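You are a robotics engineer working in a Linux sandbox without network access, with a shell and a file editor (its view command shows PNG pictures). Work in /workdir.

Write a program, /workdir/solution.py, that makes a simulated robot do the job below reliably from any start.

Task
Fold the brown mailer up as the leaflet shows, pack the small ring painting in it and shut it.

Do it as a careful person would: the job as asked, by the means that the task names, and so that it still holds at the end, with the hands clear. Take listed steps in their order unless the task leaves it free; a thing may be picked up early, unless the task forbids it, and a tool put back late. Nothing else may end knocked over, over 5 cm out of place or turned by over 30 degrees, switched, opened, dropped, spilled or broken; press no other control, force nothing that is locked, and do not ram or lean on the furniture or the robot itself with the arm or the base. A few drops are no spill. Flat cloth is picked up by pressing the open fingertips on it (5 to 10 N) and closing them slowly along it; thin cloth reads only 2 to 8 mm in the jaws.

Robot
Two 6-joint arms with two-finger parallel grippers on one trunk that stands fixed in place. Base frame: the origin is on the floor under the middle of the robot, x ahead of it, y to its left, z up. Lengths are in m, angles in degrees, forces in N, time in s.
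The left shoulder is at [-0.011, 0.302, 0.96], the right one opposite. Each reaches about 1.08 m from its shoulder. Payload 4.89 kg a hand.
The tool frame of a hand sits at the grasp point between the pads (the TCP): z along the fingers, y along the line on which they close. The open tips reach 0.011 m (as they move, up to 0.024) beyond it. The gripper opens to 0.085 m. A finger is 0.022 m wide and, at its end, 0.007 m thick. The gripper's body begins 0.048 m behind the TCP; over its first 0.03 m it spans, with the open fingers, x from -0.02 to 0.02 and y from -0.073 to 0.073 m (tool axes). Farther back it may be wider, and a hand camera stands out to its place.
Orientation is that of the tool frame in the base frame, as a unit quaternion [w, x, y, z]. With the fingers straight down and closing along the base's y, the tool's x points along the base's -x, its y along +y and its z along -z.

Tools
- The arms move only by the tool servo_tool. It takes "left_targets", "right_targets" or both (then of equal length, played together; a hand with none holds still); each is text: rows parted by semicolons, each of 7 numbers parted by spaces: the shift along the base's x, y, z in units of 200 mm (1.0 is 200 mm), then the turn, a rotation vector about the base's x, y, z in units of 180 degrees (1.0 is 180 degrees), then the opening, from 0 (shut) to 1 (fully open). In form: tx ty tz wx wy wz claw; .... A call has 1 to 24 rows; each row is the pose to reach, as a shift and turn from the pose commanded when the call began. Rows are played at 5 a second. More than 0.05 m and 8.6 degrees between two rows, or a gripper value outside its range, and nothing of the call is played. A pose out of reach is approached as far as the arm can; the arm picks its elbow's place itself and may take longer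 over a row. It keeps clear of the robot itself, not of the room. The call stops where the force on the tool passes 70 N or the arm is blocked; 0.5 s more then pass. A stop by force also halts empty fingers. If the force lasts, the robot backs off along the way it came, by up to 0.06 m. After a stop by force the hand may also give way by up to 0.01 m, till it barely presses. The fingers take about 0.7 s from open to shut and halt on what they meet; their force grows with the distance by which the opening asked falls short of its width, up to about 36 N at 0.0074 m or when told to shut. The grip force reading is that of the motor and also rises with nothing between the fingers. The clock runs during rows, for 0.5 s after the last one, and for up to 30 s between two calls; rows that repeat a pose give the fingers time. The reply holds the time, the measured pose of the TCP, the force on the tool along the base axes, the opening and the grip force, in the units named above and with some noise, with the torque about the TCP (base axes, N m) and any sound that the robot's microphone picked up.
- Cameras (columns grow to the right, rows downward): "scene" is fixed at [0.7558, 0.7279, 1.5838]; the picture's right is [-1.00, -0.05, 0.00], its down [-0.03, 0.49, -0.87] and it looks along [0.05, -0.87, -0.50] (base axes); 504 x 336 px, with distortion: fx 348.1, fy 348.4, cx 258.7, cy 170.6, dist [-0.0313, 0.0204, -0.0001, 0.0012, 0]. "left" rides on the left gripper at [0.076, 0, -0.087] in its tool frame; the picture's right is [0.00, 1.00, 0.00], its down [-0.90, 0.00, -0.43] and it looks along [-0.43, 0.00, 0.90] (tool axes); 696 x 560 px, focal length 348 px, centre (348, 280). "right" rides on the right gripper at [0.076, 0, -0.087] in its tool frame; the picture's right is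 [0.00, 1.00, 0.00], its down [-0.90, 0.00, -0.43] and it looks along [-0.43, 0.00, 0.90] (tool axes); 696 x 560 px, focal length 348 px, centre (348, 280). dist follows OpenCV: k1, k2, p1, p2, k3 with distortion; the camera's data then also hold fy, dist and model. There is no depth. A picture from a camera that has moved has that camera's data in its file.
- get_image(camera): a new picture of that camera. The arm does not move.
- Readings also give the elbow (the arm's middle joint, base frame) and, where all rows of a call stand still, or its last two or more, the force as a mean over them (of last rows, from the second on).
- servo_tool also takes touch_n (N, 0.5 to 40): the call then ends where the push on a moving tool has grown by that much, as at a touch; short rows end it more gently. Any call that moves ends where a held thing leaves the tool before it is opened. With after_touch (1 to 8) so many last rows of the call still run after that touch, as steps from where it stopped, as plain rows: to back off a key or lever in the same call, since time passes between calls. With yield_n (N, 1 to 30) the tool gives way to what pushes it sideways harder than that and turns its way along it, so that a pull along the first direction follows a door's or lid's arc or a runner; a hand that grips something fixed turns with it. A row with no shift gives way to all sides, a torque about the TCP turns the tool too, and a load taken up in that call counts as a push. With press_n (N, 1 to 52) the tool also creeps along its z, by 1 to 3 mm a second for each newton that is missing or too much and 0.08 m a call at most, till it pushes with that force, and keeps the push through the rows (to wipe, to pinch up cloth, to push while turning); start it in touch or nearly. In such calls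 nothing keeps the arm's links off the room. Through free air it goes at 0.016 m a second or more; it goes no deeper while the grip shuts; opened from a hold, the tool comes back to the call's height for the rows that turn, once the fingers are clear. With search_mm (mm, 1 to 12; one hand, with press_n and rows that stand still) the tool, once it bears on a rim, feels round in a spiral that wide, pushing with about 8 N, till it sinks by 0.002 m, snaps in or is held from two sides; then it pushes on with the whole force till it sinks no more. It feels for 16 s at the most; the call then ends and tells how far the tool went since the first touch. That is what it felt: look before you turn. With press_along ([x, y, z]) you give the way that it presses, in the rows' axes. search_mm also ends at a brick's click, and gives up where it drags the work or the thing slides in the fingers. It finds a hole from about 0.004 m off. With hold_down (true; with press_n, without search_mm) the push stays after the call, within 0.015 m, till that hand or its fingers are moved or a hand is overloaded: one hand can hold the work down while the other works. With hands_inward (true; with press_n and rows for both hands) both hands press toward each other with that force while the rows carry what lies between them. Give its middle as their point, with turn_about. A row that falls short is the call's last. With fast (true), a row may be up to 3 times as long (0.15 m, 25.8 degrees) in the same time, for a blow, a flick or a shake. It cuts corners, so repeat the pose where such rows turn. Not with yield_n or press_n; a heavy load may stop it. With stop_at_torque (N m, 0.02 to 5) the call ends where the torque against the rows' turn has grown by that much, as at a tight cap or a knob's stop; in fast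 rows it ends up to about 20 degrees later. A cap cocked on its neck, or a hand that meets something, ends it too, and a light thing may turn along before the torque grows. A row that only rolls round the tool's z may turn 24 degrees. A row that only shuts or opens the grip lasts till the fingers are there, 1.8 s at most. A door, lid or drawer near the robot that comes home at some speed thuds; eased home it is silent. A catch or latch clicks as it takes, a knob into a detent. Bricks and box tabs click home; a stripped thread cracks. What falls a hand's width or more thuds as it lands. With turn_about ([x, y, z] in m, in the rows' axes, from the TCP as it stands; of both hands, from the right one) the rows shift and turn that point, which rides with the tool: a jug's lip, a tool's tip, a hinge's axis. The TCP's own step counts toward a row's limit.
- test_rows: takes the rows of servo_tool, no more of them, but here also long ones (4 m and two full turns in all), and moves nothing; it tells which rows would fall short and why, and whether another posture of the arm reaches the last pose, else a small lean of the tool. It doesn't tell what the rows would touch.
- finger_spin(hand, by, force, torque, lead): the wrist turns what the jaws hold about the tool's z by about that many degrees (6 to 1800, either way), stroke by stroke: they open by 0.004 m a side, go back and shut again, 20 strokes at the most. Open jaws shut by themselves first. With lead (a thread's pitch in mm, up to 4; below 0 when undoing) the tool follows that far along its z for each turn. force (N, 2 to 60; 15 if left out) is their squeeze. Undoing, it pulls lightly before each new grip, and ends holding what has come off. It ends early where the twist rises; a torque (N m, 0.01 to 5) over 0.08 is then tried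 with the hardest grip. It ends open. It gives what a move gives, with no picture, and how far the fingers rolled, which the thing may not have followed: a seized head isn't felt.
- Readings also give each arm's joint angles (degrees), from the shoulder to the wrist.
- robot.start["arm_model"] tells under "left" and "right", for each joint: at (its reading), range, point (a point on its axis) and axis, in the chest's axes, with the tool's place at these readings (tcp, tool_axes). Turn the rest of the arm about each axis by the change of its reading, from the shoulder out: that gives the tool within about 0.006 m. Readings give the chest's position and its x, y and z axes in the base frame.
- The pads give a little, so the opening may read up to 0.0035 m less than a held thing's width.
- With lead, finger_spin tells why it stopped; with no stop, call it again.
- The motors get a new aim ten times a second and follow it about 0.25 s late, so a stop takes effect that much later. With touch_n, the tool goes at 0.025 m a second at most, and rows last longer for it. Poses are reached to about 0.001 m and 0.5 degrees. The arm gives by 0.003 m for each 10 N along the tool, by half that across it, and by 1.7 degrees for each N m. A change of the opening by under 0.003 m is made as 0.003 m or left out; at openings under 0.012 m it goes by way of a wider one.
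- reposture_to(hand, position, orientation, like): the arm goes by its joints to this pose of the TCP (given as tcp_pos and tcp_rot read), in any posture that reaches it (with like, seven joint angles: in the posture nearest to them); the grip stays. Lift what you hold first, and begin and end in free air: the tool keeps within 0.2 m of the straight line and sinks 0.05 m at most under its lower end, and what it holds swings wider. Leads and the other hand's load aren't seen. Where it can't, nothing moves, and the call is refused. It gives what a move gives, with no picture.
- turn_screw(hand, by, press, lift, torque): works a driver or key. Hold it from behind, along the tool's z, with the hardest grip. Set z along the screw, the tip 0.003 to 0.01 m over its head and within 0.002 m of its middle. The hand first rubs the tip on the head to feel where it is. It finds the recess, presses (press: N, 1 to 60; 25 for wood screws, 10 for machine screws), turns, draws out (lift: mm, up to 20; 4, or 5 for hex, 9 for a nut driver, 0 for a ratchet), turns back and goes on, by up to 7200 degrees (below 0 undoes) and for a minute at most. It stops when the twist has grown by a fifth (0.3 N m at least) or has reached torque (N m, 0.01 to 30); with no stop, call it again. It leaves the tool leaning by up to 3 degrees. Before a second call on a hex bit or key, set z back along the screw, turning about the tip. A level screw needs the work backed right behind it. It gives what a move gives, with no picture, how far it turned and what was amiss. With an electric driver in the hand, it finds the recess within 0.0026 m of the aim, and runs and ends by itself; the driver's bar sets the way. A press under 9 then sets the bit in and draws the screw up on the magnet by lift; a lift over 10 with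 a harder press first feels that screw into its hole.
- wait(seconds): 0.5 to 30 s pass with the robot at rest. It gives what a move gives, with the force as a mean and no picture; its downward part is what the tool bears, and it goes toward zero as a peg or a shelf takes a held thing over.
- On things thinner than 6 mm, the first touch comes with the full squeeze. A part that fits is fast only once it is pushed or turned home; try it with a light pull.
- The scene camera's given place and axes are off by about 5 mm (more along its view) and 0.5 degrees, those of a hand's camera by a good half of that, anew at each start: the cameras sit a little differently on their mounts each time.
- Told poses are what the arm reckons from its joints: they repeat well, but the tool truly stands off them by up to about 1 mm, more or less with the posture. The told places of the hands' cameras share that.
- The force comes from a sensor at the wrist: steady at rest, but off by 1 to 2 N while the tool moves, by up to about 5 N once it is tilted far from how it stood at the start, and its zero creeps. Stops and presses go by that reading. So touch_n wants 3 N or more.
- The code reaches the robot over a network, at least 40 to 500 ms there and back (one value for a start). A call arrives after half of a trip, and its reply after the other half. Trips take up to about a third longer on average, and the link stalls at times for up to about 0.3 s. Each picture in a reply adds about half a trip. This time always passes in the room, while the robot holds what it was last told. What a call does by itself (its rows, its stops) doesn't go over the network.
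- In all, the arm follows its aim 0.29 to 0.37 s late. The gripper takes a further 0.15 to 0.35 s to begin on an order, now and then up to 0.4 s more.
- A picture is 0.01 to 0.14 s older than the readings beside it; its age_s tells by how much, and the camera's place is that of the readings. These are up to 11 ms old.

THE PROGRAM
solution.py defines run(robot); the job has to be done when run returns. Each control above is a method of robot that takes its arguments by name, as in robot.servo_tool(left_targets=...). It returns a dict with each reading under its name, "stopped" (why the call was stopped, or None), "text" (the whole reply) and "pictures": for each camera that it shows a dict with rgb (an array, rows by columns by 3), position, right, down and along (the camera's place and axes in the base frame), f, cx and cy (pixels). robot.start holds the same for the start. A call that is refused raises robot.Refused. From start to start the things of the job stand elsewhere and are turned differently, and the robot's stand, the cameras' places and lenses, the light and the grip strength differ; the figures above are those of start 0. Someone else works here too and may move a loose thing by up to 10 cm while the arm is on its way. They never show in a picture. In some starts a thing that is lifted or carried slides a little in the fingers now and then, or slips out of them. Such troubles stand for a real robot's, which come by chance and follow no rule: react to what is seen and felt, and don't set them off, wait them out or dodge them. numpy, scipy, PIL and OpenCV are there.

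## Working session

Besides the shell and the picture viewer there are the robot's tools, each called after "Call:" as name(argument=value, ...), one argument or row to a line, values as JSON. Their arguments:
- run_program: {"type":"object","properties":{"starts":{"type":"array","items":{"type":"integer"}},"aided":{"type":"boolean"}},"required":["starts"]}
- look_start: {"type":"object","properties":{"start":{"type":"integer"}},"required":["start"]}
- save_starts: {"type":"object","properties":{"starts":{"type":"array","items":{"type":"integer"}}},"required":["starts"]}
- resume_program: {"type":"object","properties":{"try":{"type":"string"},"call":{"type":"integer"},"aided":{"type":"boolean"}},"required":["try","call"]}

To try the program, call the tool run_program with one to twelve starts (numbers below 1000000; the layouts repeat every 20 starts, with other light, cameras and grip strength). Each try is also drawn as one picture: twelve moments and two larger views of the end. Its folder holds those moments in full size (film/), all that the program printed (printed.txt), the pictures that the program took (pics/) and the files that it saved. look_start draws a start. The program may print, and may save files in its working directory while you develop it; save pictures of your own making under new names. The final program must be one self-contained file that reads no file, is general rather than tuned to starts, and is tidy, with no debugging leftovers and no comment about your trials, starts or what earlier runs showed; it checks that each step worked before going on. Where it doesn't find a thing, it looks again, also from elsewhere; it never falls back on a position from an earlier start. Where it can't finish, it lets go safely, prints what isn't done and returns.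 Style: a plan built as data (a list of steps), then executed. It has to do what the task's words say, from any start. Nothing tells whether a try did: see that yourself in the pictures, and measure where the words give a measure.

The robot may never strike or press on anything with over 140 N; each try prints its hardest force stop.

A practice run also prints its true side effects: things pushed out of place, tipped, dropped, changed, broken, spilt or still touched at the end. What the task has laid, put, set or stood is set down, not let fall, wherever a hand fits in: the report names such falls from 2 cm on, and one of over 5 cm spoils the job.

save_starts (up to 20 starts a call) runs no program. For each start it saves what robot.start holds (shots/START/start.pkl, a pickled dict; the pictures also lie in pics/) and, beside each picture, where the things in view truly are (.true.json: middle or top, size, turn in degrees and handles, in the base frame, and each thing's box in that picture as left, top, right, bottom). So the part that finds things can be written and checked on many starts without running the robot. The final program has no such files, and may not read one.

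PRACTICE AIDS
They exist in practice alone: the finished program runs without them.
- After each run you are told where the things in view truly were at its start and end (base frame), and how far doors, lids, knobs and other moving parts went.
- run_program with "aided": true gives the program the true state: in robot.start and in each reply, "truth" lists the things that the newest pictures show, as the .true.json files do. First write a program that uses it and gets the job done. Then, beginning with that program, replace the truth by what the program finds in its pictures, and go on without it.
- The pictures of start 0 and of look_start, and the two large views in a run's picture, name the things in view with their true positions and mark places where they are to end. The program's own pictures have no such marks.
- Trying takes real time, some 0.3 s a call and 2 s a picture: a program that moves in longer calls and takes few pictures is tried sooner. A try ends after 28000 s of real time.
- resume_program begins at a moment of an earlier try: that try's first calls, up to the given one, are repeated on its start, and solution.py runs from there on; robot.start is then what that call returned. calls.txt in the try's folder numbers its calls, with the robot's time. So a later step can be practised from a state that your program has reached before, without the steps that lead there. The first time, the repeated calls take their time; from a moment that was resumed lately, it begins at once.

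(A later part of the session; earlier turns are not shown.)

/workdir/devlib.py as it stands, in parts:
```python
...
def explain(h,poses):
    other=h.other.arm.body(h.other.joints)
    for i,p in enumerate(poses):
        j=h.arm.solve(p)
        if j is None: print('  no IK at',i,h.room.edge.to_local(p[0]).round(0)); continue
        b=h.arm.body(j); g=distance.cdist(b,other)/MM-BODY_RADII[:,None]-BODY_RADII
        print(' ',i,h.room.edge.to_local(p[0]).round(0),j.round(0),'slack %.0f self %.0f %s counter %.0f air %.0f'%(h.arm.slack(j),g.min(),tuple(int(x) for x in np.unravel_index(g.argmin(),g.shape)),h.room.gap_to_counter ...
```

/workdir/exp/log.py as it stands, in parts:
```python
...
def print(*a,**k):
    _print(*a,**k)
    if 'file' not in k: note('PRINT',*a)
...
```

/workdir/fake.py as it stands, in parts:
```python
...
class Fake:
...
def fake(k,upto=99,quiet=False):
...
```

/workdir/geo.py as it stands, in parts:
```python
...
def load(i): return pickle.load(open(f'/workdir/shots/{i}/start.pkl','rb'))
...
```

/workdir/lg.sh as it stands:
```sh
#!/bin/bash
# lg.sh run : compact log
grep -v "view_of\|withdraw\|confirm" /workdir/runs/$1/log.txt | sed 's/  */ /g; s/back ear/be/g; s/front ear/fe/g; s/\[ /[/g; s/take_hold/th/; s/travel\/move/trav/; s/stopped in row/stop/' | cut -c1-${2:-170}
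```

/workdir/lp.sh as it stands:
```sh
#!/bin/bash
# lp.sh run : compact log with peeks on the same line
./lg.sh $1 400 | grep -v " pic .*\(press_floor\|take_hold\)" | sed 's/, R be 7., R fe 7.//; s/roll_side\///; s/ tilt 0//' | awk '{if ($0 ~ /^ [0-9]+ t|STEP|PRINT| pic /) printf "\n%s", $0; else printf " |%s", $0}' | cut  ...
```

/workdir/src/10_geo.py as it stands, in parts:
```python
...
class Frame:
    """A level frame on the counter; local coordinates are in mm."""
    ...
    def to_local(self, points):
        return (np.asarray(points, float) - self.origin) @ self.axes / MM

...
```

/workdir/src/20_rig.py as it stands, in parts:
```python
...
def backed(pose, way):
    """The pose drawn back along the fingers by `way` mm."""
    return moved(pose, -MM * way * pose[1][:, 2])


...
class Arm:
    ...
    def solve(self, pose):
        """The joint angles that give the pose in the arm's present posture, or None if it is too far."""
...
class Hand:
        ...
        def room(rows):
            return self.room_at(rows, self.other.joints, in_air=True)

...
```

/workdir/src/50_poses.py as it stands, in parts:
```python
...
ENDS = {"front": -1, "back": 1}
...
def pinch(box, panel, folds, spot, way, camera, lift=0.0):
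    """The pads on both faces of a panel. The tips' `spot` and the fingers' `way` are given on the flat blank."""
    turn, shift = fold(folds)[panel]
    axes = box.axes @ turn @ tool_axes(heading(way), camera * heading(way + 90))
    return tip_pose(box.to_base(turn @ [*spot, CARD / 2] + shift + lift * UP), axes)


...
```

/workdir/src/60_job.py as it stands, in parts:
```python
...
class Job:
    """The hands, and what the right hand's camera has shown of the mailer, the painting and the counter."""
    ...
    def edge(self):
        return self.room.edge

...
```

Call:
run_program(
  starts=[8,13,10,0,11,4],
  aided=true,
)

```text
start 8: the program ran to its end; ended at 156 s after 80 calls; force stops 0; side effects: none; picture: runs/072_start8/film.png
truly, at the start (base frame, m): brown mailer middle [0.823, -0.198, 0.913], turned 117.0 degrees; small ring painting middle [1.005, -0.013, 0.967], turned -161.0 degrees; brown mailer inside top [0.819, -0.2, 0.914], turned 117.0 degrees; brown mailer tuck flap middle [0.593, -0.313, 0.912], turned to 0.0 degrees (shut 90.0, open 0.0); brown mailer lid middle [0.667, -0.276, 0.913], turned to 0.0 degrees (shut 90.0, open 0.0); brown mailer right lid wing middle [0.62, -0.186, 0.913], turned to 0.0 degrees (shut 90.0, open 0.0); brown mailer left lid wing middle [0.71, -0.367, 0.913], turned to 0.0 degrees (shut 90.0, open 0.0); brown mailer back wall middle [0.744, -0.237, 0.913], turned to -0.1 degrees (shut 90.0, open 0.0); brown mailer right back ear middle [0.693, -0.132, 0.913], turned to -0.0 degrees (shut 90.0, open 0.0); brown mailer left back ear middle [0.798, -0.341, 0.913], turned to -0.0 degrees (shut 90.0, open 0.0); brown mailer right inner wall middle [0.743, -0.037, 0.913], turned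 to 0.0 degrees (shut 90.0, open 0.0); grey wiping cloth middle [0.518, -0.658, 0.912], its own corners [[0.312, -0.674, 0.912], [0.526, -0.857, 0.912], [0.714, -0.644, 0.912], [0.5, -0.461, 0.912]], 100% lying open
truly, at the end (base frame, m): brown mailer middle [0.726, -0.188, 0.912], turned 135.0 degrees; small ring painting middle [1.005, -0.013, 0.967], turned -161.0 degrees; brown mailer inside top [0.723, -0.19, 0.914], turned 135.0 degrees; brown mailer right inner wall middle [0.6, -0.061, 0.909], turned to -0.6 degrees (shut 90.0, open 0.0); brown mailer right wall top middle [0.62, -0.082, 0.911], turned to -0.9 degrees (shut 90.0, open 0.0); brown mailer tuck flap middle [0.628, -0.285, 1.092], turned to 0.0 degrees (shut 90.0, open 0.0); brown mailer right outer wall middle [0.642, -0.103, 0.912], turned to -1.7 degrees (shut 90.0, open 0.0); brown mailer right front ear middle [0.69, -0.088, 0.945], turned to 76.2 degrees (shut 90.0, open 0.0); brown mailer right lid wing middle [0.579, -0.191, 1.018], turned to -0.0 degrees (shut 90.0, open 0.0); brown mailer right back ear middle [0.625, -0.153, 0.946], turned to 77.2 degrees (shut 90.0, open 0.0); brown mailer lid middle [0.651, -0.262, 1.016], turned to 0.0 degrees (shut 90.0, open 0.0); brown mailer left lid wing middle [0.722, -0.335, 1.018], turned to 0.1 degrees (shut 90.0, open 0.0); brown mailer front wall middle [0.776, -0.138, 0.937], turned to 70.5 degrees (shut 90.0, open 0.0); brown mailer back wall middle [0.675, -0.238, 0.937], turned to 66.8 degrees (shut 90.0, open 0.0); brown mailer left back ear middle [0.758, -0.321, 0.936], turned to -1.1 degrees (shut 90.0, open 0.0); brown mailer left front ear middle [0.859, -0.221, 0.936], turned to -1.0 degrees (shut 90.0, open 0.0)
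truly, parts that move: brown mailer tuck flap turns from 90 (shut) to 0 (open) degrees: 0 at the start, 0 to 0 on the way, 0 at the end; brown mailer lid turns from 90 (shut) to 0 (open) degrees: 0 at the start, 0 to 0.2 on the way, 0 at the end; brown mailer right lid wing turns from 90 (shut) to 0 (open) degrees: 0 at the start, 0 to 0 on the way, -0 at the end; brown mailer left lid wing turns from 90 (shut) to 0 (open) degrees: 0 at the start, 0 to 0.1 on the way, 0.1 at the end; brown mailer back wall turns from 90 (shut) to 0 (open) degrees: -0.1 at the start, -0.1 to 139.4 on the way, 66.8 at the end; brown mailer right back ear turns from 90 (shut) to 0 (open) degrees: -0 at the start, -4.7 to 140.2 on the way, 77.2 at the end; brown mailer left back ear turns from 90 (shut) to 0 (open) degrees: -0 at the start, -7.1 to 0.2 on the way, -1.1 at the end; brown mailer right inner wall turns from 90 (shut) to 0 (open) degrees: 0 at the start, -0.6 to 0 on the way, -0.6 at the end
fold the other two ears in: no grip is found that would move the mailer on
fold the other two ears in: no grip is found that would move the mailer on
Not done: fold the other two ears in; roll the first side wall over and lock it; roll the other side wall over and lock it; stand the painting in the box; lay the painting flat; fold one wing of the lid in; fold the other wing in; fold the flap; shut the lid

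start 13: the program ran to its end; ended at 195 s after 81 calls; force stops 0; side effects: none; picture: runs/072_start13/film.png
truly, at the start (base frame, m): brown mailer middle [0.849, -0.273, 0.913], turned 97.0 degrees; small ring painting middle [1.049, -0.051, 0.967], turned 98.0 degrees; brown mailer inside top [0.845, -0.273, 0.914], turned 97.0 degrees; brown mailer tuck flap middle [0.594, -0.306, 0.912], turned to 0.0 degrees (shut 90.0, open 0.0); brown mailer lid middle [0.676, -0.296, 0.913], turned to 0.0 degrees (shut 90.0, open 0.0); brown mailer left lid wing middle [0.687, -0.396, 0.913], turned to 0.0 degrees (shut 90.0, open 0.0); brown mailer right lid wing middle [0.661, -0.195, 0.913], turned to 0.0 degrees (shut 90.0, open 0.0)
truly, at the end (base frame, m): brown mailer middle [0.734, -0.183, 0.912], turned 136.0 degrees; small ring painting middle [1.049, -0.051, 0.967], turned 98.0 degrees; brown mailer inside top [0.731, -0.186, 0.914], turned 136.0 degrees; brown mailer right inner wall middle [0.605, -0.058, 0.909], turned to -0.6 degrees (shut 90.0, open 0.0); brown mailer tuck flap middle [0.64, -0.279, 1.094], turned to 0.0 degrees (shut 90.0, open 0.0); brown mailer right wall top middle [0.626, -0.078, 0.911], turned to -0.9 degrees (shut 90.0, open 0.0); brown mailer right outer wall middle [0.648, -0.099, 0.912], turned to -1.7 degrees (shut 90.0, open 0.0); brown mailer right front ear middle [0.695, -0.086, 0.944], turned to 78.6 degrees (shut 90.0, open 0.0); brown mailer right lid wing middle [0.589, -0.187, 1.019], turned to 0.0 degrees (shut 90.0, open 0.0); brown mailer right back ear middle [0.633, -0.149, 0.946], turned to 77.7 degrees (shut 90.0, open 0.0); brown mailer lid middle [0.661, -0.257, 1.018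], turned to 0.0 degrees (shut 90.0, open 0.0); brown mailer left lid wing middle [0.733, -0.328, 1.019], turned to 0.1 degrees (shut 90.0, open 0.0); brown mailer back wall middle [0.684, -0.234, 0.937], turned to 68.4 degrees (shut 90.0, open 0.0); brown mailer front wall middle [0.782, -0.134, 0.938], turned to 73.8 degrees (shut 90.0, open 0.0); brown mailer left back ear middle [0.767, -0.316, 0.936], turned to -1.0 degrees (shut 90.0, open 0.0); brown mailer left front ear middle [0.865, -0.216, 0.937], turned to -1.0 degrees (shut 90.0, open 0.0)
truly, parts that move: brown mailer tuck flap turns from 90 (shut) to 0 (open) degrees: 0 at the start, 0 to 0 on the way, 0 at the end; brown mailer lid turns from 90 (shut) to 0 (open) degrees: 0 at the start, 0 to 0.1 on the way, 0 at the end; brown mailer left lid wing turns from 90 (shut) to 0 (open) degrees: 0 at the start, 0 to 0.1 on the way, 0.1 at the end; brown mailer right lid wing turns from 90 (shut) to 0 (open) degrees: 0 at the start, 0 to 0 on the way, 0 at the end; brown mailer back wall turns from 90 (shut) to 0 (open) degrees: -0.1 at the start, -0.1 to 139.1 on the way, 68.4 at the end; brown mailer left back ear turns from 90 (shut) to 0 (open) degrees: -0 at the start, -6.7 to 0.2 on the way, -1 at the end; brown mailer left outer wall turns from 90 (shut) to 0 (open) degrees: -0 at the start, -1.8 to 0.3 on the way, 0 at the end; brown mailer left wall top turns from 90 (shut) to 0 (open) degrees: -0 at the start, -0 to -0 on the way, 0 at the end
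fold the other two ears in: no grip is found that would move the mailer on
fold the other two ears in: no grip is found that would move the mailer on
Not done: fold the other two ears in; roll the first side wall over and lock it; roll the other side wall over and lock it; stand the painting in the box; lay the painting flat; fold one wing of the lid in; fold the other wing in; fold the flap; shut the lid

start 10: the program ran to its end; ended at 336 s after 153 calls; force stops 0; side effects: art box on the floor; picture: runs/072_start10/film.png
truly, at the start (base frame, m): brown mailer middle [0.827, -0.442, 0.913], turned 135.0 degrees; small ring painting middle [1.006, -0.042, 0.967], turned -121.0 degrees; brown mailer inside top [0.824, -0.445, 0.914], turned 135.0 degrees; brown mailer right lid wing middle [0.631, -0.496, 0.913], turned to 0.0 degrees (shut 90.0, open 0.0); brown mailer right back ear middle [0.683, -0.421, 0.913], turned to -0.0 degrees (shut 90.0, open 0.0); brown mailer right inner wall middle [0.7, -0.316, 0.913], turned to 0.0 degrees (shut 90.0, open 0.0); brown mailer right wall top middle [0.721, -0.337, 0.913], turned to -0.0 degrees (shut 90.0, open 0.0); brown mailer right outer wall middle [0.742, -0.358, 0.913], turned to -0.0 degrees (shut 90.0, open 0.0); brown mailer lid middle [0.704, -0.566, 0.913], turned to 0.0 degrees (shut 90.0, open 0.0); brown mailer tuck flap middle [0.646, -0.625, 0.912], turned to 0.0 degrees (shut 90.0, open 0.0); brown mailer back wall middle [0.765, -0.505, 0.913], turned to -0.1 degrees (shut 90.0, open 0.0); brown mailer right front ear middle [0.806, -0.298, 0.913], turned to -0.0 degrees (shut 90.0, open 0.0); brown mailer left lid wing middle [0.775, -0.639, 0.913], turned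 to 0.0 degrees (shut 90.0, open 0.0); grey wiping cloth middle [0.483, -0.763, 0.912], its own corners [[0.277, -0.78, 0.912], [0.491, -0.963, 0.912], [0.679, -0.75, 0.912], [0.465, -0.567, 0.912]], 100% lying open
truly, at the end (base frame, m): small ring painting middle [1.006, -0.042, 0.967], turned -121.0 degrees
truly, parts that move: brown mailer right lid wing turns from 90 (shut) to 0 (open) degrees: 0 at the start, 0 to 0 on the way, 0 at the end; brown mailer right back ear turns from 90 (shut) to 0 (open) degrees: -0 at the start, -4.3 to 141.9 on the way, 51.2 at the end; brown mailer right inner wall turns from 90 (shut) to 0 (open) degrees: 0 at the start, -1.4 to 0.1 on the way, -1.4 at the end; brown mailer right wall top turns from 90 (shut) to 0 (open) degrees: -0 at the start, -1.3 to 0.5 on the way, -1.3 at the end; brown mailer right outer wall turns from 90 (shut) to 0 (open) degrees: -0 at the start, -3.6 to 6.3 on the way, -0.8 at the end; brown mailer lid turns from 90 (shut) to 0 (open) degrees: 0 at the start, -2.3 to 0.1 on the way, -0.5 at the end; brown mailer tuck flap turns from 90 (shut) to 0 (open) degrees: 0 at the start, 0 to 0 on the way, 0 at the end; brown mailer back wall turns from 90 (shut) to 0 (open) degrees: -0.1 at the start, -0.1 to 139.4 on the way, 81.5 at the end
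roll the first side wall over and lock it: not folded: [('top', -1), ('inner', -1)]
roll the first side wall over and lock it: no grip is found that would move the mailer on
Not done: roll the first side wall over and lock it; roll the other side wall over and lock it; stand the painting in the box; lay the painting flat; fold one wing of the lid in; fold the other wing in; fold the flap; shut the lid

start 0: the program ran to its end; ended at 164 s after 81 calls; force stops 0; side effects: none; picture: runs/072_start0/film.png
truly, at the start (base frame, m): brown mailer middle [0.853, -0.271, 0.913], turned 111.0 degrees; small ring painting middle [1.008, -0.072, 0.967], turned 85.0 degrees; brown mailer inside top [0.85, -0.272, 0.914], turned 111.0 degrees; brown mailer tuck flap middle [0.613, -0.362, 0.912], turned to 0.0 degrees (shut 90.0, open 0.0); brown mailer right lid wing middle [0.652, -0.239, 0.913], turned to 0.0 degrees (shut 90.0, open 0.0); brown mailer lid middle [0.69, -0.333, 0.913], turned to 0.0 degrees (shut 90.0, open 0.0); brown mailer left lid wing middle [0.725, -0.428, 0.913], turned to 0.0 degrees (shut 90.0, open 0.0); brown mailer right back ear middle [0.73, -0.192, 0.913], turned to -0.0 degrees (shut 90.0, open 0.0); brown mailer back wall middle [0.771, -0.302, 0.913], turned to -0.1 degrees (shut 90.0, open 0.0)
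truly, at the end (base frame, m): brown mailer middle [0.738, -0.179, 0.912], turned 135.0 degrees; small ring painting middle [1.008, -0.072, 0.967], turned 85.0 degrees; brown mailer inside top [0.735, -0.182, 0.914], turned 135.0 degrees; brown mailer right inner wall middle [0.61, -0.053, 0.909], turned to -0.5 degrees (shut 90.0, open 0.0); brown mailer tuck flap middle [0.643, -0.274, 1.094], turned to 0.0 degrees (shut 90.0, open 0.0); brown mailer right wall top middle [0.631, -0.073, 0.911], turned to -0.8 degrees (shut 90.0, open 0.0); brown mailer right outer wall middle [0.652, -0.094, 0.912], turned to -1.7 degrees (shut 90.0, open 0.0); brown mailer right front ear middle [0.7, -0.08, 0.945], turned to 77.1 degrees (shut 90.0, open 0.0); brown mailer right lid wing middle [0.592, -0.181, 1.019], turned to 0.0 degrees (shut 90.0, open 0.0); brown mailer right back ear middle [0.637, -0.144, 0.946], turned to 77.3 degrees (shut 90.0, open 0.0); brown mailer lid middle [0.665, -0.252, 1.017], turned to 0.2 degrees (shut 90.0, open 0.0); brown mailer left lid wing middle [0.736, -0.324, 1.019], turned to 0.1 degrees (shut 90.0, open 0.0); brown mailer back wall middle [0.687, -0.229, 0.937], turned to 68.1 degrees (shut 90.0, open 0.0); brown mailer front wall middle [0.787, -0.129, 0.937], turned to 72.1 degrees (shut 90.0, open 0.0); brown mailer left back ear middle [0.77, -0.312, 0.936], turned to -1.0 degrees (shut 90.0, open 0.0); brown mailer left front ear middle [0.87, -0.212, 0.936], turned to -1.0 degrees (shut 90.0, open 0.0)
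truly, parts that move: brown mailer tuck flap turns from 90 (shut) to 0 (open) degrees: 0 at the start, 0 to 0 on the way, 0 at the end; brown mailer right lid wing turns from 90 (shut) to 0 (open) degrees: 0 at the start, 0 to 0 on the way, 0 at the end; brown mailer lid turns from 90 (shut) to 0 (open) degrees: 0 at the start, 0 to 0.3 on the way, 0.2 at the end; brown mailer left lid wing turns from 90 (shut) to 0 (open) degrees: 0 at the start, 0 to 0.1 on the way, 0.1 at the end; brown mailer right back ear turns from 90 (shut) to 0 (open) degrees: -0 at the start, -4.3 to 140 on the way, 77.3 at the end; brown mailer back wall turns from 90 (shut) to 0 (open) degrees: -0.1 at the start, -0.1 to 139.2 on the way, 68.1 at the end; brown mailer left back ear turns from 90 (shut) to 0 (open) degrees: -0 at the start, -6.7 to 0.2 on the way, -1 at the end; brown mailer left outer wall turns from 90 (shut) to 0 (open) degrees: -0 at the start, -1.7 to 0.3 on the way, 0.1 at the end
fold the other two ears in: no grip is found that would move the mailer on
fold the other two ears in: no grip is found that would move the mailer on
Not done: fold the other two ears in; roll the first side wall over and lock it; roll the other side wall over and lock it; stand the painting in the box; lay the painting flat; fold one wing of the lid in; fold the other wing in; fold the flap; shut the lid

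start 11: the program ran to its end; ended at 56 s after 31 calls; force stops 0; side effects: none; picture: runs/072_start11/film.png
truly, at the start (base frame, m): brown mailer middle [0.726, -0.322, 0.913], turned 157.0 degrees; small ring painting middle [1.012, -0.063, 0.967], turned -55.0 degrees; brown mailer inside top [0.724, -0.325, 0.914], turned 157.0 degrees; brown mailer right lid wing middle [0.563, -0.444, 0.913], turned to 0.0 degrees (shut 90.0, open 0.0); brown mailer right back ear middle [0.584, -0.356, 0.913], turned to -0.0 degrees (shut 90.0, open 0.0); brown mailer lid middle [0.657, -0.482, 0.913], turned to 0.0 degrees (shut 90.0, open 0.0); brown mailer tuck flap middle [0.625, -0.558, 0.912], turned to 0.0 degrees (shut 90.0, open 0.0); brown mailer right inner wall middle [0.561, -0.251, 0.913], turned to 0.0 degrees (shut 90.0, open 0.0); brown mailer right wall top middle [0.588, -0.263, 0.913], turned to -0.0 degrees (shut 90.0, open 0.0); brown mailer right outer wall middle [0.615, -0.275, 0.913], turned to -0.0 degrees (shut 90.0, open 0.0); brown mailer back wall middle [0.691, -0.403, 0.913], turned to -0.1 degrees (shut 90.0, open 0.0); brown mailer left lid wing middle [0.75, -0.523, 0.913], turned to 0.0 degrees (shut 90.0, open 0.0); brown mailer right front ear middle [0.652, -0.196, 0.913], turned to -0.0 degrees (shut 90.0, open 0.0); brown mailer left back ear middle [0.799, -0.447, 0.913], turned to -0.0 degrees (shut 90.0, open 0.0); grey wiping cloth middle [0.448, -0.728, 0.912], its own corners [[0.241, -0.744, 0.912], [0.455, -0.927, 0.912], [0.643, -0.715, 0.912], [0.43, -0.532, 0.912]], 100% lying open; brown mailer front wall middle [0.76, -0.241, 0.913], turned to -0.0 degrees (shut 90.0, open 0.0)
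truly, at the end (base frame, m): brown mailer middle [0.658, -0.256, 0.913], turned 158.0 degrees; small ring painting middle [1.012, -0.063, 0.967], turned -55.0 degrees; brown mailer inside top [0.656, -0.26, 0.914], turned 158.0 degrees; brown mailer right inner wall middle [0.492, -0.188, 0.913], turned to -0.0 degrees (shut 90.0, open 0.0); brown mailer right wall top middle [0.519, -0.199, 0.913], turned to -0.0 degrees (shut 90.0, open 0.0); brown mailer right back ear middle [0.516, -0.291, 0.913], turned to 0.1 degrees (shut 90.0, open 0.0); brown mailer right outer wall middle [0.547, -0.21, 0.913], turned to 0.0 degrees (shut 90.0, open 0.0); brown mailer right front ear middle [0.582, -0.131, 0.913], turned to 0.0 degrees (shut 90.0, open 0.0); brown mailer right lid wing middle [0.497, -0.38, 0.913], turned to 0.0 degrees (shut 90.0, open 0.0); brown mailer back wall middle [0.624, -0.337, 0.913], turned to -0.0 degrees (shut 90.0, open 0.0); brown mailer lid middle [0.591, -0.417, 0.912], turned to 0.0 degrees (shut 90.0, open 0.0); brown mailer front wall middle [0.691, -0.175, 0.913], turned to 0.1 degrees (shut 90.0, open 0.0); brown mailer tuck flap middle [0.559, -0.494, 0.913], turned to 0.0 degrees (shut 90.0, open 0.0); brown mailer left outer wall middle [0.768, -0.302, 0.913], turned to 0.1 degrees (shut 90.0, open 0.0); brown mailer left back ear middle [0.733, -0.381, 0.913], turned to 0.1 degrees (shut 90.0, open 0.0)
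truly, parts that move: brown mailer right lid wing turns from 90 (shut) to 0 (open) degrees: 0 at the start, 0 to 0 on the way, 0 at the end; brown mailer right back ear turns from 90 (shut) to 0 (open) degrees: -0 at the start, -0 to 0.1 on the way, 0.1 at the end; brown mailer lid turns from 90 (shut) to 0 (open) degrees: 0 at the start, 0 to 0 on the way, 0 at the end; brown mailer tuck flap turns from 90 (shut) to 0 (open) degrees: 0 at the start, 0 to 0 on the way, 0 at the end; brown mailer right inner wall turns from 90 (shut) to 0 (open) degrees: 0 at the start, 0 to 0 on the way, -0 at the end; brown mailer right wall top turns from 90 (shut) to 0 (open) degrees: -0 at the start, -0 to -0 on the way, -0 at the end; brown mailer right outer wall turns from 90 (shut) to 0 (open) degrees: -0 at the start, -0 to -0 on the way, 0 at the end; brown mailer back wall turns from 90 (shut) to 0 (open) degrees: -0.1 at the start, -0.1 to -0 on the way, -0 at the end
fold the front wall up: the left hand was stopped (out of reach)
fold the front wall up: the left hand was stopped (out of reach)
Not done: fold the front wall up; fold the back wall up; fold the first two ears in; fold the other two ears in; roll the first side wall over and lock it; roll the other side wall over and lock it; stand the painting in the box; lay the painting flat; fold one wing of the lid in; fold the other wing in; fold the flap; shut the lid

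start 4: the program ran to its end; ended at 57 s after 31 calls; force stops 0; side effects: none; picture: runs/072_start4/film.png
truly, at the start (base frame, m): brown mailer middle [0.773, -0.383, 0.913], turned -46.0 degrees; small ring painting middle [0.978, -0.018, 0.967], turned 58.0 degrees; brown mailer inside top [0.776, -0.38, 0.914], turned -46.0 degrees; brown mailer left front ear middle [0.629, -0.358, 0.913], turned to -0.0 degrees (shut 90.0, open 0.0); brown mailer front wall middle [0.71, -0.444, 0.913], turned to -0.0 degrees (shut 90.0, open 0.0); brown mailer left outer wall middle [0.69, -0.296, 0.913], turned to -0.0 degrees (shut 90.0, open 0.0); brown mailer right front ear middle [0.791, -0.528, 0.913], turned to -0.0 degrees (shut 90.0, open 0.0); brown mailer left wall top middle [0.669, -0.275, 0.913], turned to -0.0 degrees (shut 90.0, open 0.0); grey wiping cloth middle [0.448, -0.728, 0.912], its own corners [[0.241, -0.744, 0.912], [0.455, -0.927, 0.912], [0.643, -0.715, 0.912], [0.43, -0.532, 0.912]], 100% lying open; brown mailer left inner wall middle [0.649, -0.254, 0.913], turned to 0.0 degrees (shut 90.0, open 0.0); brown mailer right outer wall middle [0.856, -0.47, 0.913], turned to -0.0 degrees (shut 90.0, open 0.0); brown mailer left back ear middle [0.755, -0.239, 0.913], turned to -0.0 degrees (shut 90.0, open 0.0); brown mailer right wall top middle [0.877, -0.491, 0.913], turned to -0.0 degrees (shut 90.0, open 0.0); brown mailer back wall middle [0.837, -0.322, 0.913], turned to -0.1 degrees (shut 90.0, open 0.0); side cupboard drawer middle [0.635, -0.478, 0.753], slid to 0.0 (shut 0.0, open 0.4); brown mailer right inner wall middle [0.897, -0.513, 0.913], turned to 0.0 degrees (shut 90.0, open 0.0)
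truly, at the end (base frame, m): brown mailer middle [0.68, -0.284, 0.912], turned -48.0 degrees; small ring painting middle [0.978, -0.018, 0.967], turned 58.0 degrees; brown mailer inside top [0.683, -0.282, 0.914], turned -48.0 degrees; brown mailer left inner wall middle [0.56, -0.152, 0.913], turned to -0.0 degrees (shut 90.0, open 0.0); brown mailer left wall top middle [0.579, -0.174, 0.913], turned to -0.0 degrees (shut 90.0, open 0.0); brown mailer left front ear middle [0.537, -0.256, 0.913], turned to 0.0 degrees (shut 90.0, open 0.0); brown mailer left outer wall middle [0.599, -0.196, 0.913], turned to 0.0 degrees (shut 90.0, open 0.0); brown mailer left back ear middle [0.666, -0.139, 0.913], turned to 0.0 degrees (shut 90.0, open 0.0); brown mailer front wall middle [0.615, -0.343, 0.913], turned to 0.0 degrees (shut 90.0, open 0.0); brown mailer left lid wing middle [0.742, -0.091, 0.913], turned to 0.0 degrees (shut 90.0, open 0.0); brown mailer back wall middle [0.745, -0.225, 0.913], turned to 0.0 degrees (shut 90.0, open 0.0); brown mailer lid middle [0.809, -0.167, 0.912], turned to -0.0 degrees (shut 90.0, open 0.0); brown mailer right front ear middle [0.695, -0.429, 0.913], turned to 0.0 degrees (shut 90.0, open 0.0); brown mailer right outer wall middle [0.761, -0.373, 0.913], turned to 0.2 degrees (shut 90.0, open 0.0); brown mailer right back ear middle [0.823, -0.312, 0.913], turned to 0.1 degrees (shut 90.0, open 0.0); side cupboard drawer middle [0.635, -0.478, 0.753], slid to 0.0 (shut 0.0, open 0.4)
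truly, parts that move: brown mailer left front ear turns from 90 (shut) to 0 (open) degrees: -0 at the start, -0 to -0 on the way, 0 at the end; brown mailer front wall turns from 90 (shut) to 0 (open) degrees: -0 at the start, -0 to -0 on the way, 0 at the end; brown mailer left outer wall turns from 90 (shut) to 0 (open) degrees: -0 at the start, -0 to -0 on the way, 0 at the end; brown mailer right front ear turns from 90 (shut) to 0 (open) degrees: -0 at the start, -0 to -0 on the way, 0 at the end; brown mailer left wall top turns from 90 (shut) to 0 (open) degrees: -0 at the start, -0 to -0 on the way, -0 at the end; brown mailer left inner wall turns from 90 (shut) to 0 (open) degrees: 0 at the start, 0 to 0 on the way, -0 at the end; brown mailer right outer wall turns from 90 (shut) to 0 (open) degrees: -0 at the start, -0 to 0.2 on the way, 0.2 at the end; brown mailer left back ear turns from 90 (shut) to 0 (open) degrees: -0 at the start, -0 to -0 on the way, 0 at the end
fold the front wall up: the left hand was stopped (out of reach)
fold the front wall up: the left hand was stopped (out of reach)
Not done: fold the front wall up; fold the back wall up; fold the first two ears in; fold the other two ears in; roll the first side wall over and lock it; roll the other side wall over and lock it; stand the painting in the box; lay the painting flat; fold one wing of the lid in; fold the other wing in; fold the flap; shut the lid
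```

```bash
cd /workdir; for k in 11 4; do echo "== $k"; grep "reach" runs/072_start$k/log.txt | sed 's/  */ /g' | cut -c1-260 | head -4; done; echo; ./lp.sh 072_start10 190 | sed -n '/STEP 6/,$p' | sed 's/hold_ears\///' | head -44
```

```text
== 11
PRINT fold the front wall up: the left hand was stopped (out of reach)
PRINT fold the front wall up: the left hand was stopped (out of reach)
== 4
PRINT fold the front wall up: the left hand was stopped (out of reach)
PRINT fold the front wall up: the left hand was stopped (out of reach)

STEP 6 roll the first side wall over and lock it calls 107
 108 t246 l th/trav [-248.3 -8.1 2.2] w31.9 [-0.7 -0.4 2.4] 
 110 t249 l th/approach/touch [-188.3 -8.2 2.1] w31.9 [-0.8 0.1 2. ] 
 111 t251 l th/grip [-187.6 -8.2 2.1] w2.9 [-0.8 -0.2 2.2] 
 112 t257 r trav [62.2 7.6 174. ] w85.2 [-1.2 0.4 0.6] 
 113 t259 r trav [93.7 0.3 69.8] w85.2 [-0.7 0.3 0.8] 
 114 t261 r move [93.4 -0.2 57.8] w85.9 [-0.2 0.2 4.7] 
 115 t262 r move [91.6 -0. 54.8] w76.3 [1. 0.3 5.4] 
 116 t264 r move [88.4 -0.3 50.8] w65.3 [1.1 0.4 4.3] 
 117 t266 r move [82.9 -0.7 48.5] w56.4 [1.4 0.4 5.3] 
 118 t268 r move [74.3 -0.2 48.4] w60.7 [0.1 0.1 6.4] 
 119 t270 r move [66.7 -0.2 48.9] w68.4 [0.8 -0.3 5.3] 
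 120 t272 r press [67.4 -0.3 39.7] w69.6 [0.6 -2.7 11.8] 
 121 t273 l let_go/grip [-187.9 -7.6 2.4] w31.9 [-0.9 -0.3 2. ] 
 122 t274 l let_go/move [-233.4 -7.9 2.2] w31.9 [-0.1 0.3 1.8] 
 123 t276 l trav [-230. -7.8 -19.3] w0.0 [-0.3 0. 2.1] 
 124 t281 l move [-99. -7.8 71.6] w66.7 [-2.9 -0.6 0.6] 
 125 t284 l move [-73. -8.2 53. ] w53.5 [-2.6 0.5 3.1] 
 126 t286 r press [77.6 0.8 22.2] w66.7 [-6.9 0.4 11.8] 
 127 t288 l move [-69.6 -8.2 48.4] w47.5 [6.7 -2.2 15.8] 
 128 t290 l move [-66.1 -8.5 41.5] w49.9 [15.8 -2.8 37.2] 
 129 t294 l move [-82.4 -8.4 42.5] w32.9 [24.1 -1.6 48.9] 
 130 t295 l grip [-83.1 -8. 41.8] w32.9 [18.2 -2.2 47.4] stop 3 (left: 
 131 t296 l grip [-83.9 -7.5 40.6] w31.9 [2.9 -1.1 3.2] stop 1 (righ: 
 132 t298 l grip [-84.7 -7.5 38.8] w31.2 [2.3 -1.6 5. ] stop 1 (left: 
 133 t299 l grip [-86.4 -7.5 35.3] w31.9 [10. 0.6 41.6] 
 134 t301 l move [-88.6 -7.9 65.3] w18.5 [-2.8 -0.5 1.1] 
 135 t302 l touch [-88.4 -7.8 51.2] w17.5 [-6.3 -2.2 4.9] 
 136 t304 l press [-89. -8.2 45.5] w16.8 [-5.3 -1.7 15.3] 
 137 t306 l rise/move [-87.6 -7.4 62.7] w15.1 [0.8 0.4 -1.1] 
 138 t308 l move [-228.8 -8.8 99.8] w12.7 [-0.1 0.3 -0.6] 
 139 t310 r leave_floor/rise/move [79.7 -0.5 15.5] w61.7 [-0.4 0.4 -0.2] 
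 140 t311 r leave_floor/move [80. -0.3 146.1] w61.7 [-1.1 0.6 -0.5] 
 pic 21 right look back 82, front 81, L be 90, L fe 90, L inner 124, L outer 90, L top 43, R be 51, R fe 42 ([0.596, -0.2, 0.984], -45.0, 11) 
PRINT roll the first side wall over and lock it: not folded: [('top', -1), ('inner', -1)]
 pic 22 right look ([0.453, 0.013, 0.062], 157.0, 80) 
PRINT roll the first side wall over and lock it: no grip is found that would move the mailer on
PRINT Not done: roll the first side wall over and lock it; roll the other side wall over and lock it; stand the painting in the box; lay the painting flat; fold one wing of the lid in; fold 
```

```bash
cd /workdir && cat lib.py; cat > /tmp/a.py <<'E'
from lib import *
import fake
for run,st in (('072_start8',5),('072_start13',5),('072_start0',5)):
    k=int(run.split('start')[1]); r=fake.Fake(k); job=Job(r)
    S=pickle.load(open(f'/workdir/runs/{run}/step{st:02d}.pkl','rb')); s=S['state']
    job.room.edge=Frame(*s['edge'][1:]); job.box=Frame(*s['box'][1:]); job.folds=s['folds']
    print(k,job.edge.to_local(job.box.origin).round(),s['stations'],{a:round(b) for a,b in job.folds.items() if a in ENDS})
    for cam in (1,-1):
        print(' cam',cam,[ (lambda j:None if j is None else int(j[5]))(job.right.arm.solve(pinch(Frame(job.box.origin,job.box.yaw+t),'front',job.folds,(0,-82),90,cam))) for t in range(-180,181,30)])
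    explain(job.right,[backed(pinch(job.box,'front',job.folds,(0,-82),90,cam),w) for cam in (1,-1) for w in (0,90)])
E
./py /tmp/a.py
```

```text
import glob
for _f in sorted(glob.glob('/workdir/src/[1-9]*.py'))+['/workdir/devlib.py']: exec(compile(open(_f).read(),_f,'exec'))
class Still:
    def __init__(s,k): s.start=startdata(k)
def hands(k):
    r=Still(k); room=Room(); L=Hand(r,'left',room); R=Hand(r,'right',room); L.other=R; R.other=L; return r,room,L,R
def overlay(view,rgb,shape,state,evidence=None):
    im=np.clip(rgb[...,::-1]*min(2.2,200/np.percentile(rgb,95)),0,255).astype(np.uint8).copy(); im[~view.seen]//=2; im[~view.seen,0]+=60
    if state:
        ch,px,n=shape.silhouette(view,state); off=find_edges(view,evidence,px,n,3) if evidence is not None else np.zeros(len(px))
        for p,o in zip(px,off): cv2.circle(im,(int(round(p[0])),int(round(p[1]))),1,(0,255,0) if abs(o)<1.5 else (0,0,255),-1)
    return im
def sheet(path,ims,cols,sc=1):
    ims=[cv2.resize(a,None,fx=sc,fy=sc,interpolation=cv2.INTER_AREA) for a in ims]
    while len(ims)%cols: ims.append(ims[0]*0)
    cv2.imwrite(path,np.vstack([np.hstack(ims[i:i+cols]) for i in range(0,len(ims),cols)]))
def logged(run,k):
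    "the views that a try logged, with hands that stand as they stood"
    r,room,L,R=hands(k); out=[]
    for e in pickle.load(open(f'/workdir/runs/{run}_start{k}/log.pkl','rb')):
        L.reply,R.reply=e['L'],e['R']; v=View(e['pic'],R if e.get('hand','right')=='right' else L); v.rgb=e['pic']['rgb']; v.truth={'truth':e['truth']}; v.tag=e.get('tag',''); v.entry=e; out.append(v)
    return out,L,R
8 [-42.  72.   0.] {'folding': np.float64(-43.3601100528321)} {'front': 70, 'back': 67}
 cam 1 [45, 10, -20, -47, -72, -95, -118, -144, -173, 153, 118, 81, 45]
 cam -1 [-134, -169, 159, 132, 107, 84, 61, 35, 6, -26, -61, -98, -134]
  0 [-119.   72.   44.] [  15.   56.   32.   71.  100. -119.] slack 30 self 218 (9, 27) counter 63 air 8
  no IK at 1 [-149.   72.  128.]
  2 [-119.   72.   44.] [ 15.  56.  32.  71. 100.  61.] slack 30 self 218 (9, 27) counter 63 air 8
  no IK at 3 [-149.   72.  128.]
13 [-50.  73.   0.] {'folding': np.float64(-47.732614245377746)} {'front': 74, 'back': 68}
 cam 1 [45, 11, -19, -46, -71, -95, -120, -146, -175, 151, 117, 81, 45]
 cam -1 [-134, -168, 160, 133, 108, 84, 59, 33, 4, -28, -62, -98, -134]
  0 [-124.   72.   44.] [  15.   54.   36.   76.   98. -120.] slack 34 self 194 (9, 27) counter 67 air 8
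  no IK at 1 [-149.   71.  131.]
  2 [-124.   72.   44.] [15. 54. 36. 76. 98. 60.] slack 34 self 194 (9, 27) counter 68 air 8
  no IK at 3 [-149.   71.  131.]
0 [-54.  73.   0.] {'folding': np.float64(-51.4890360006288)} {'front': 72, 'back': 68}
 cam 1 [46, 12, -18, -46, -71, -94, -119, -144, -174, 153, 118, 82, 46]
 cam -1 [-133, -167, 161, 133, 108, 85, 61, 35, 5, -26, -61, -97, -133]
  0 [-130.   73.   44.] [  15.   58.   29.   71.   99. -119.] slack 27 self 154 (9, 27) counter 65 air 8
  no IK at 1 [-157.   73.  130.]
  2 [-130.   73.   44.] [15. 58. 29. 71. 99. 61.] slack 27 self 153 (9, 27) counter 65 air 8
  no IK at 3 [-157.   73.  130.]
```

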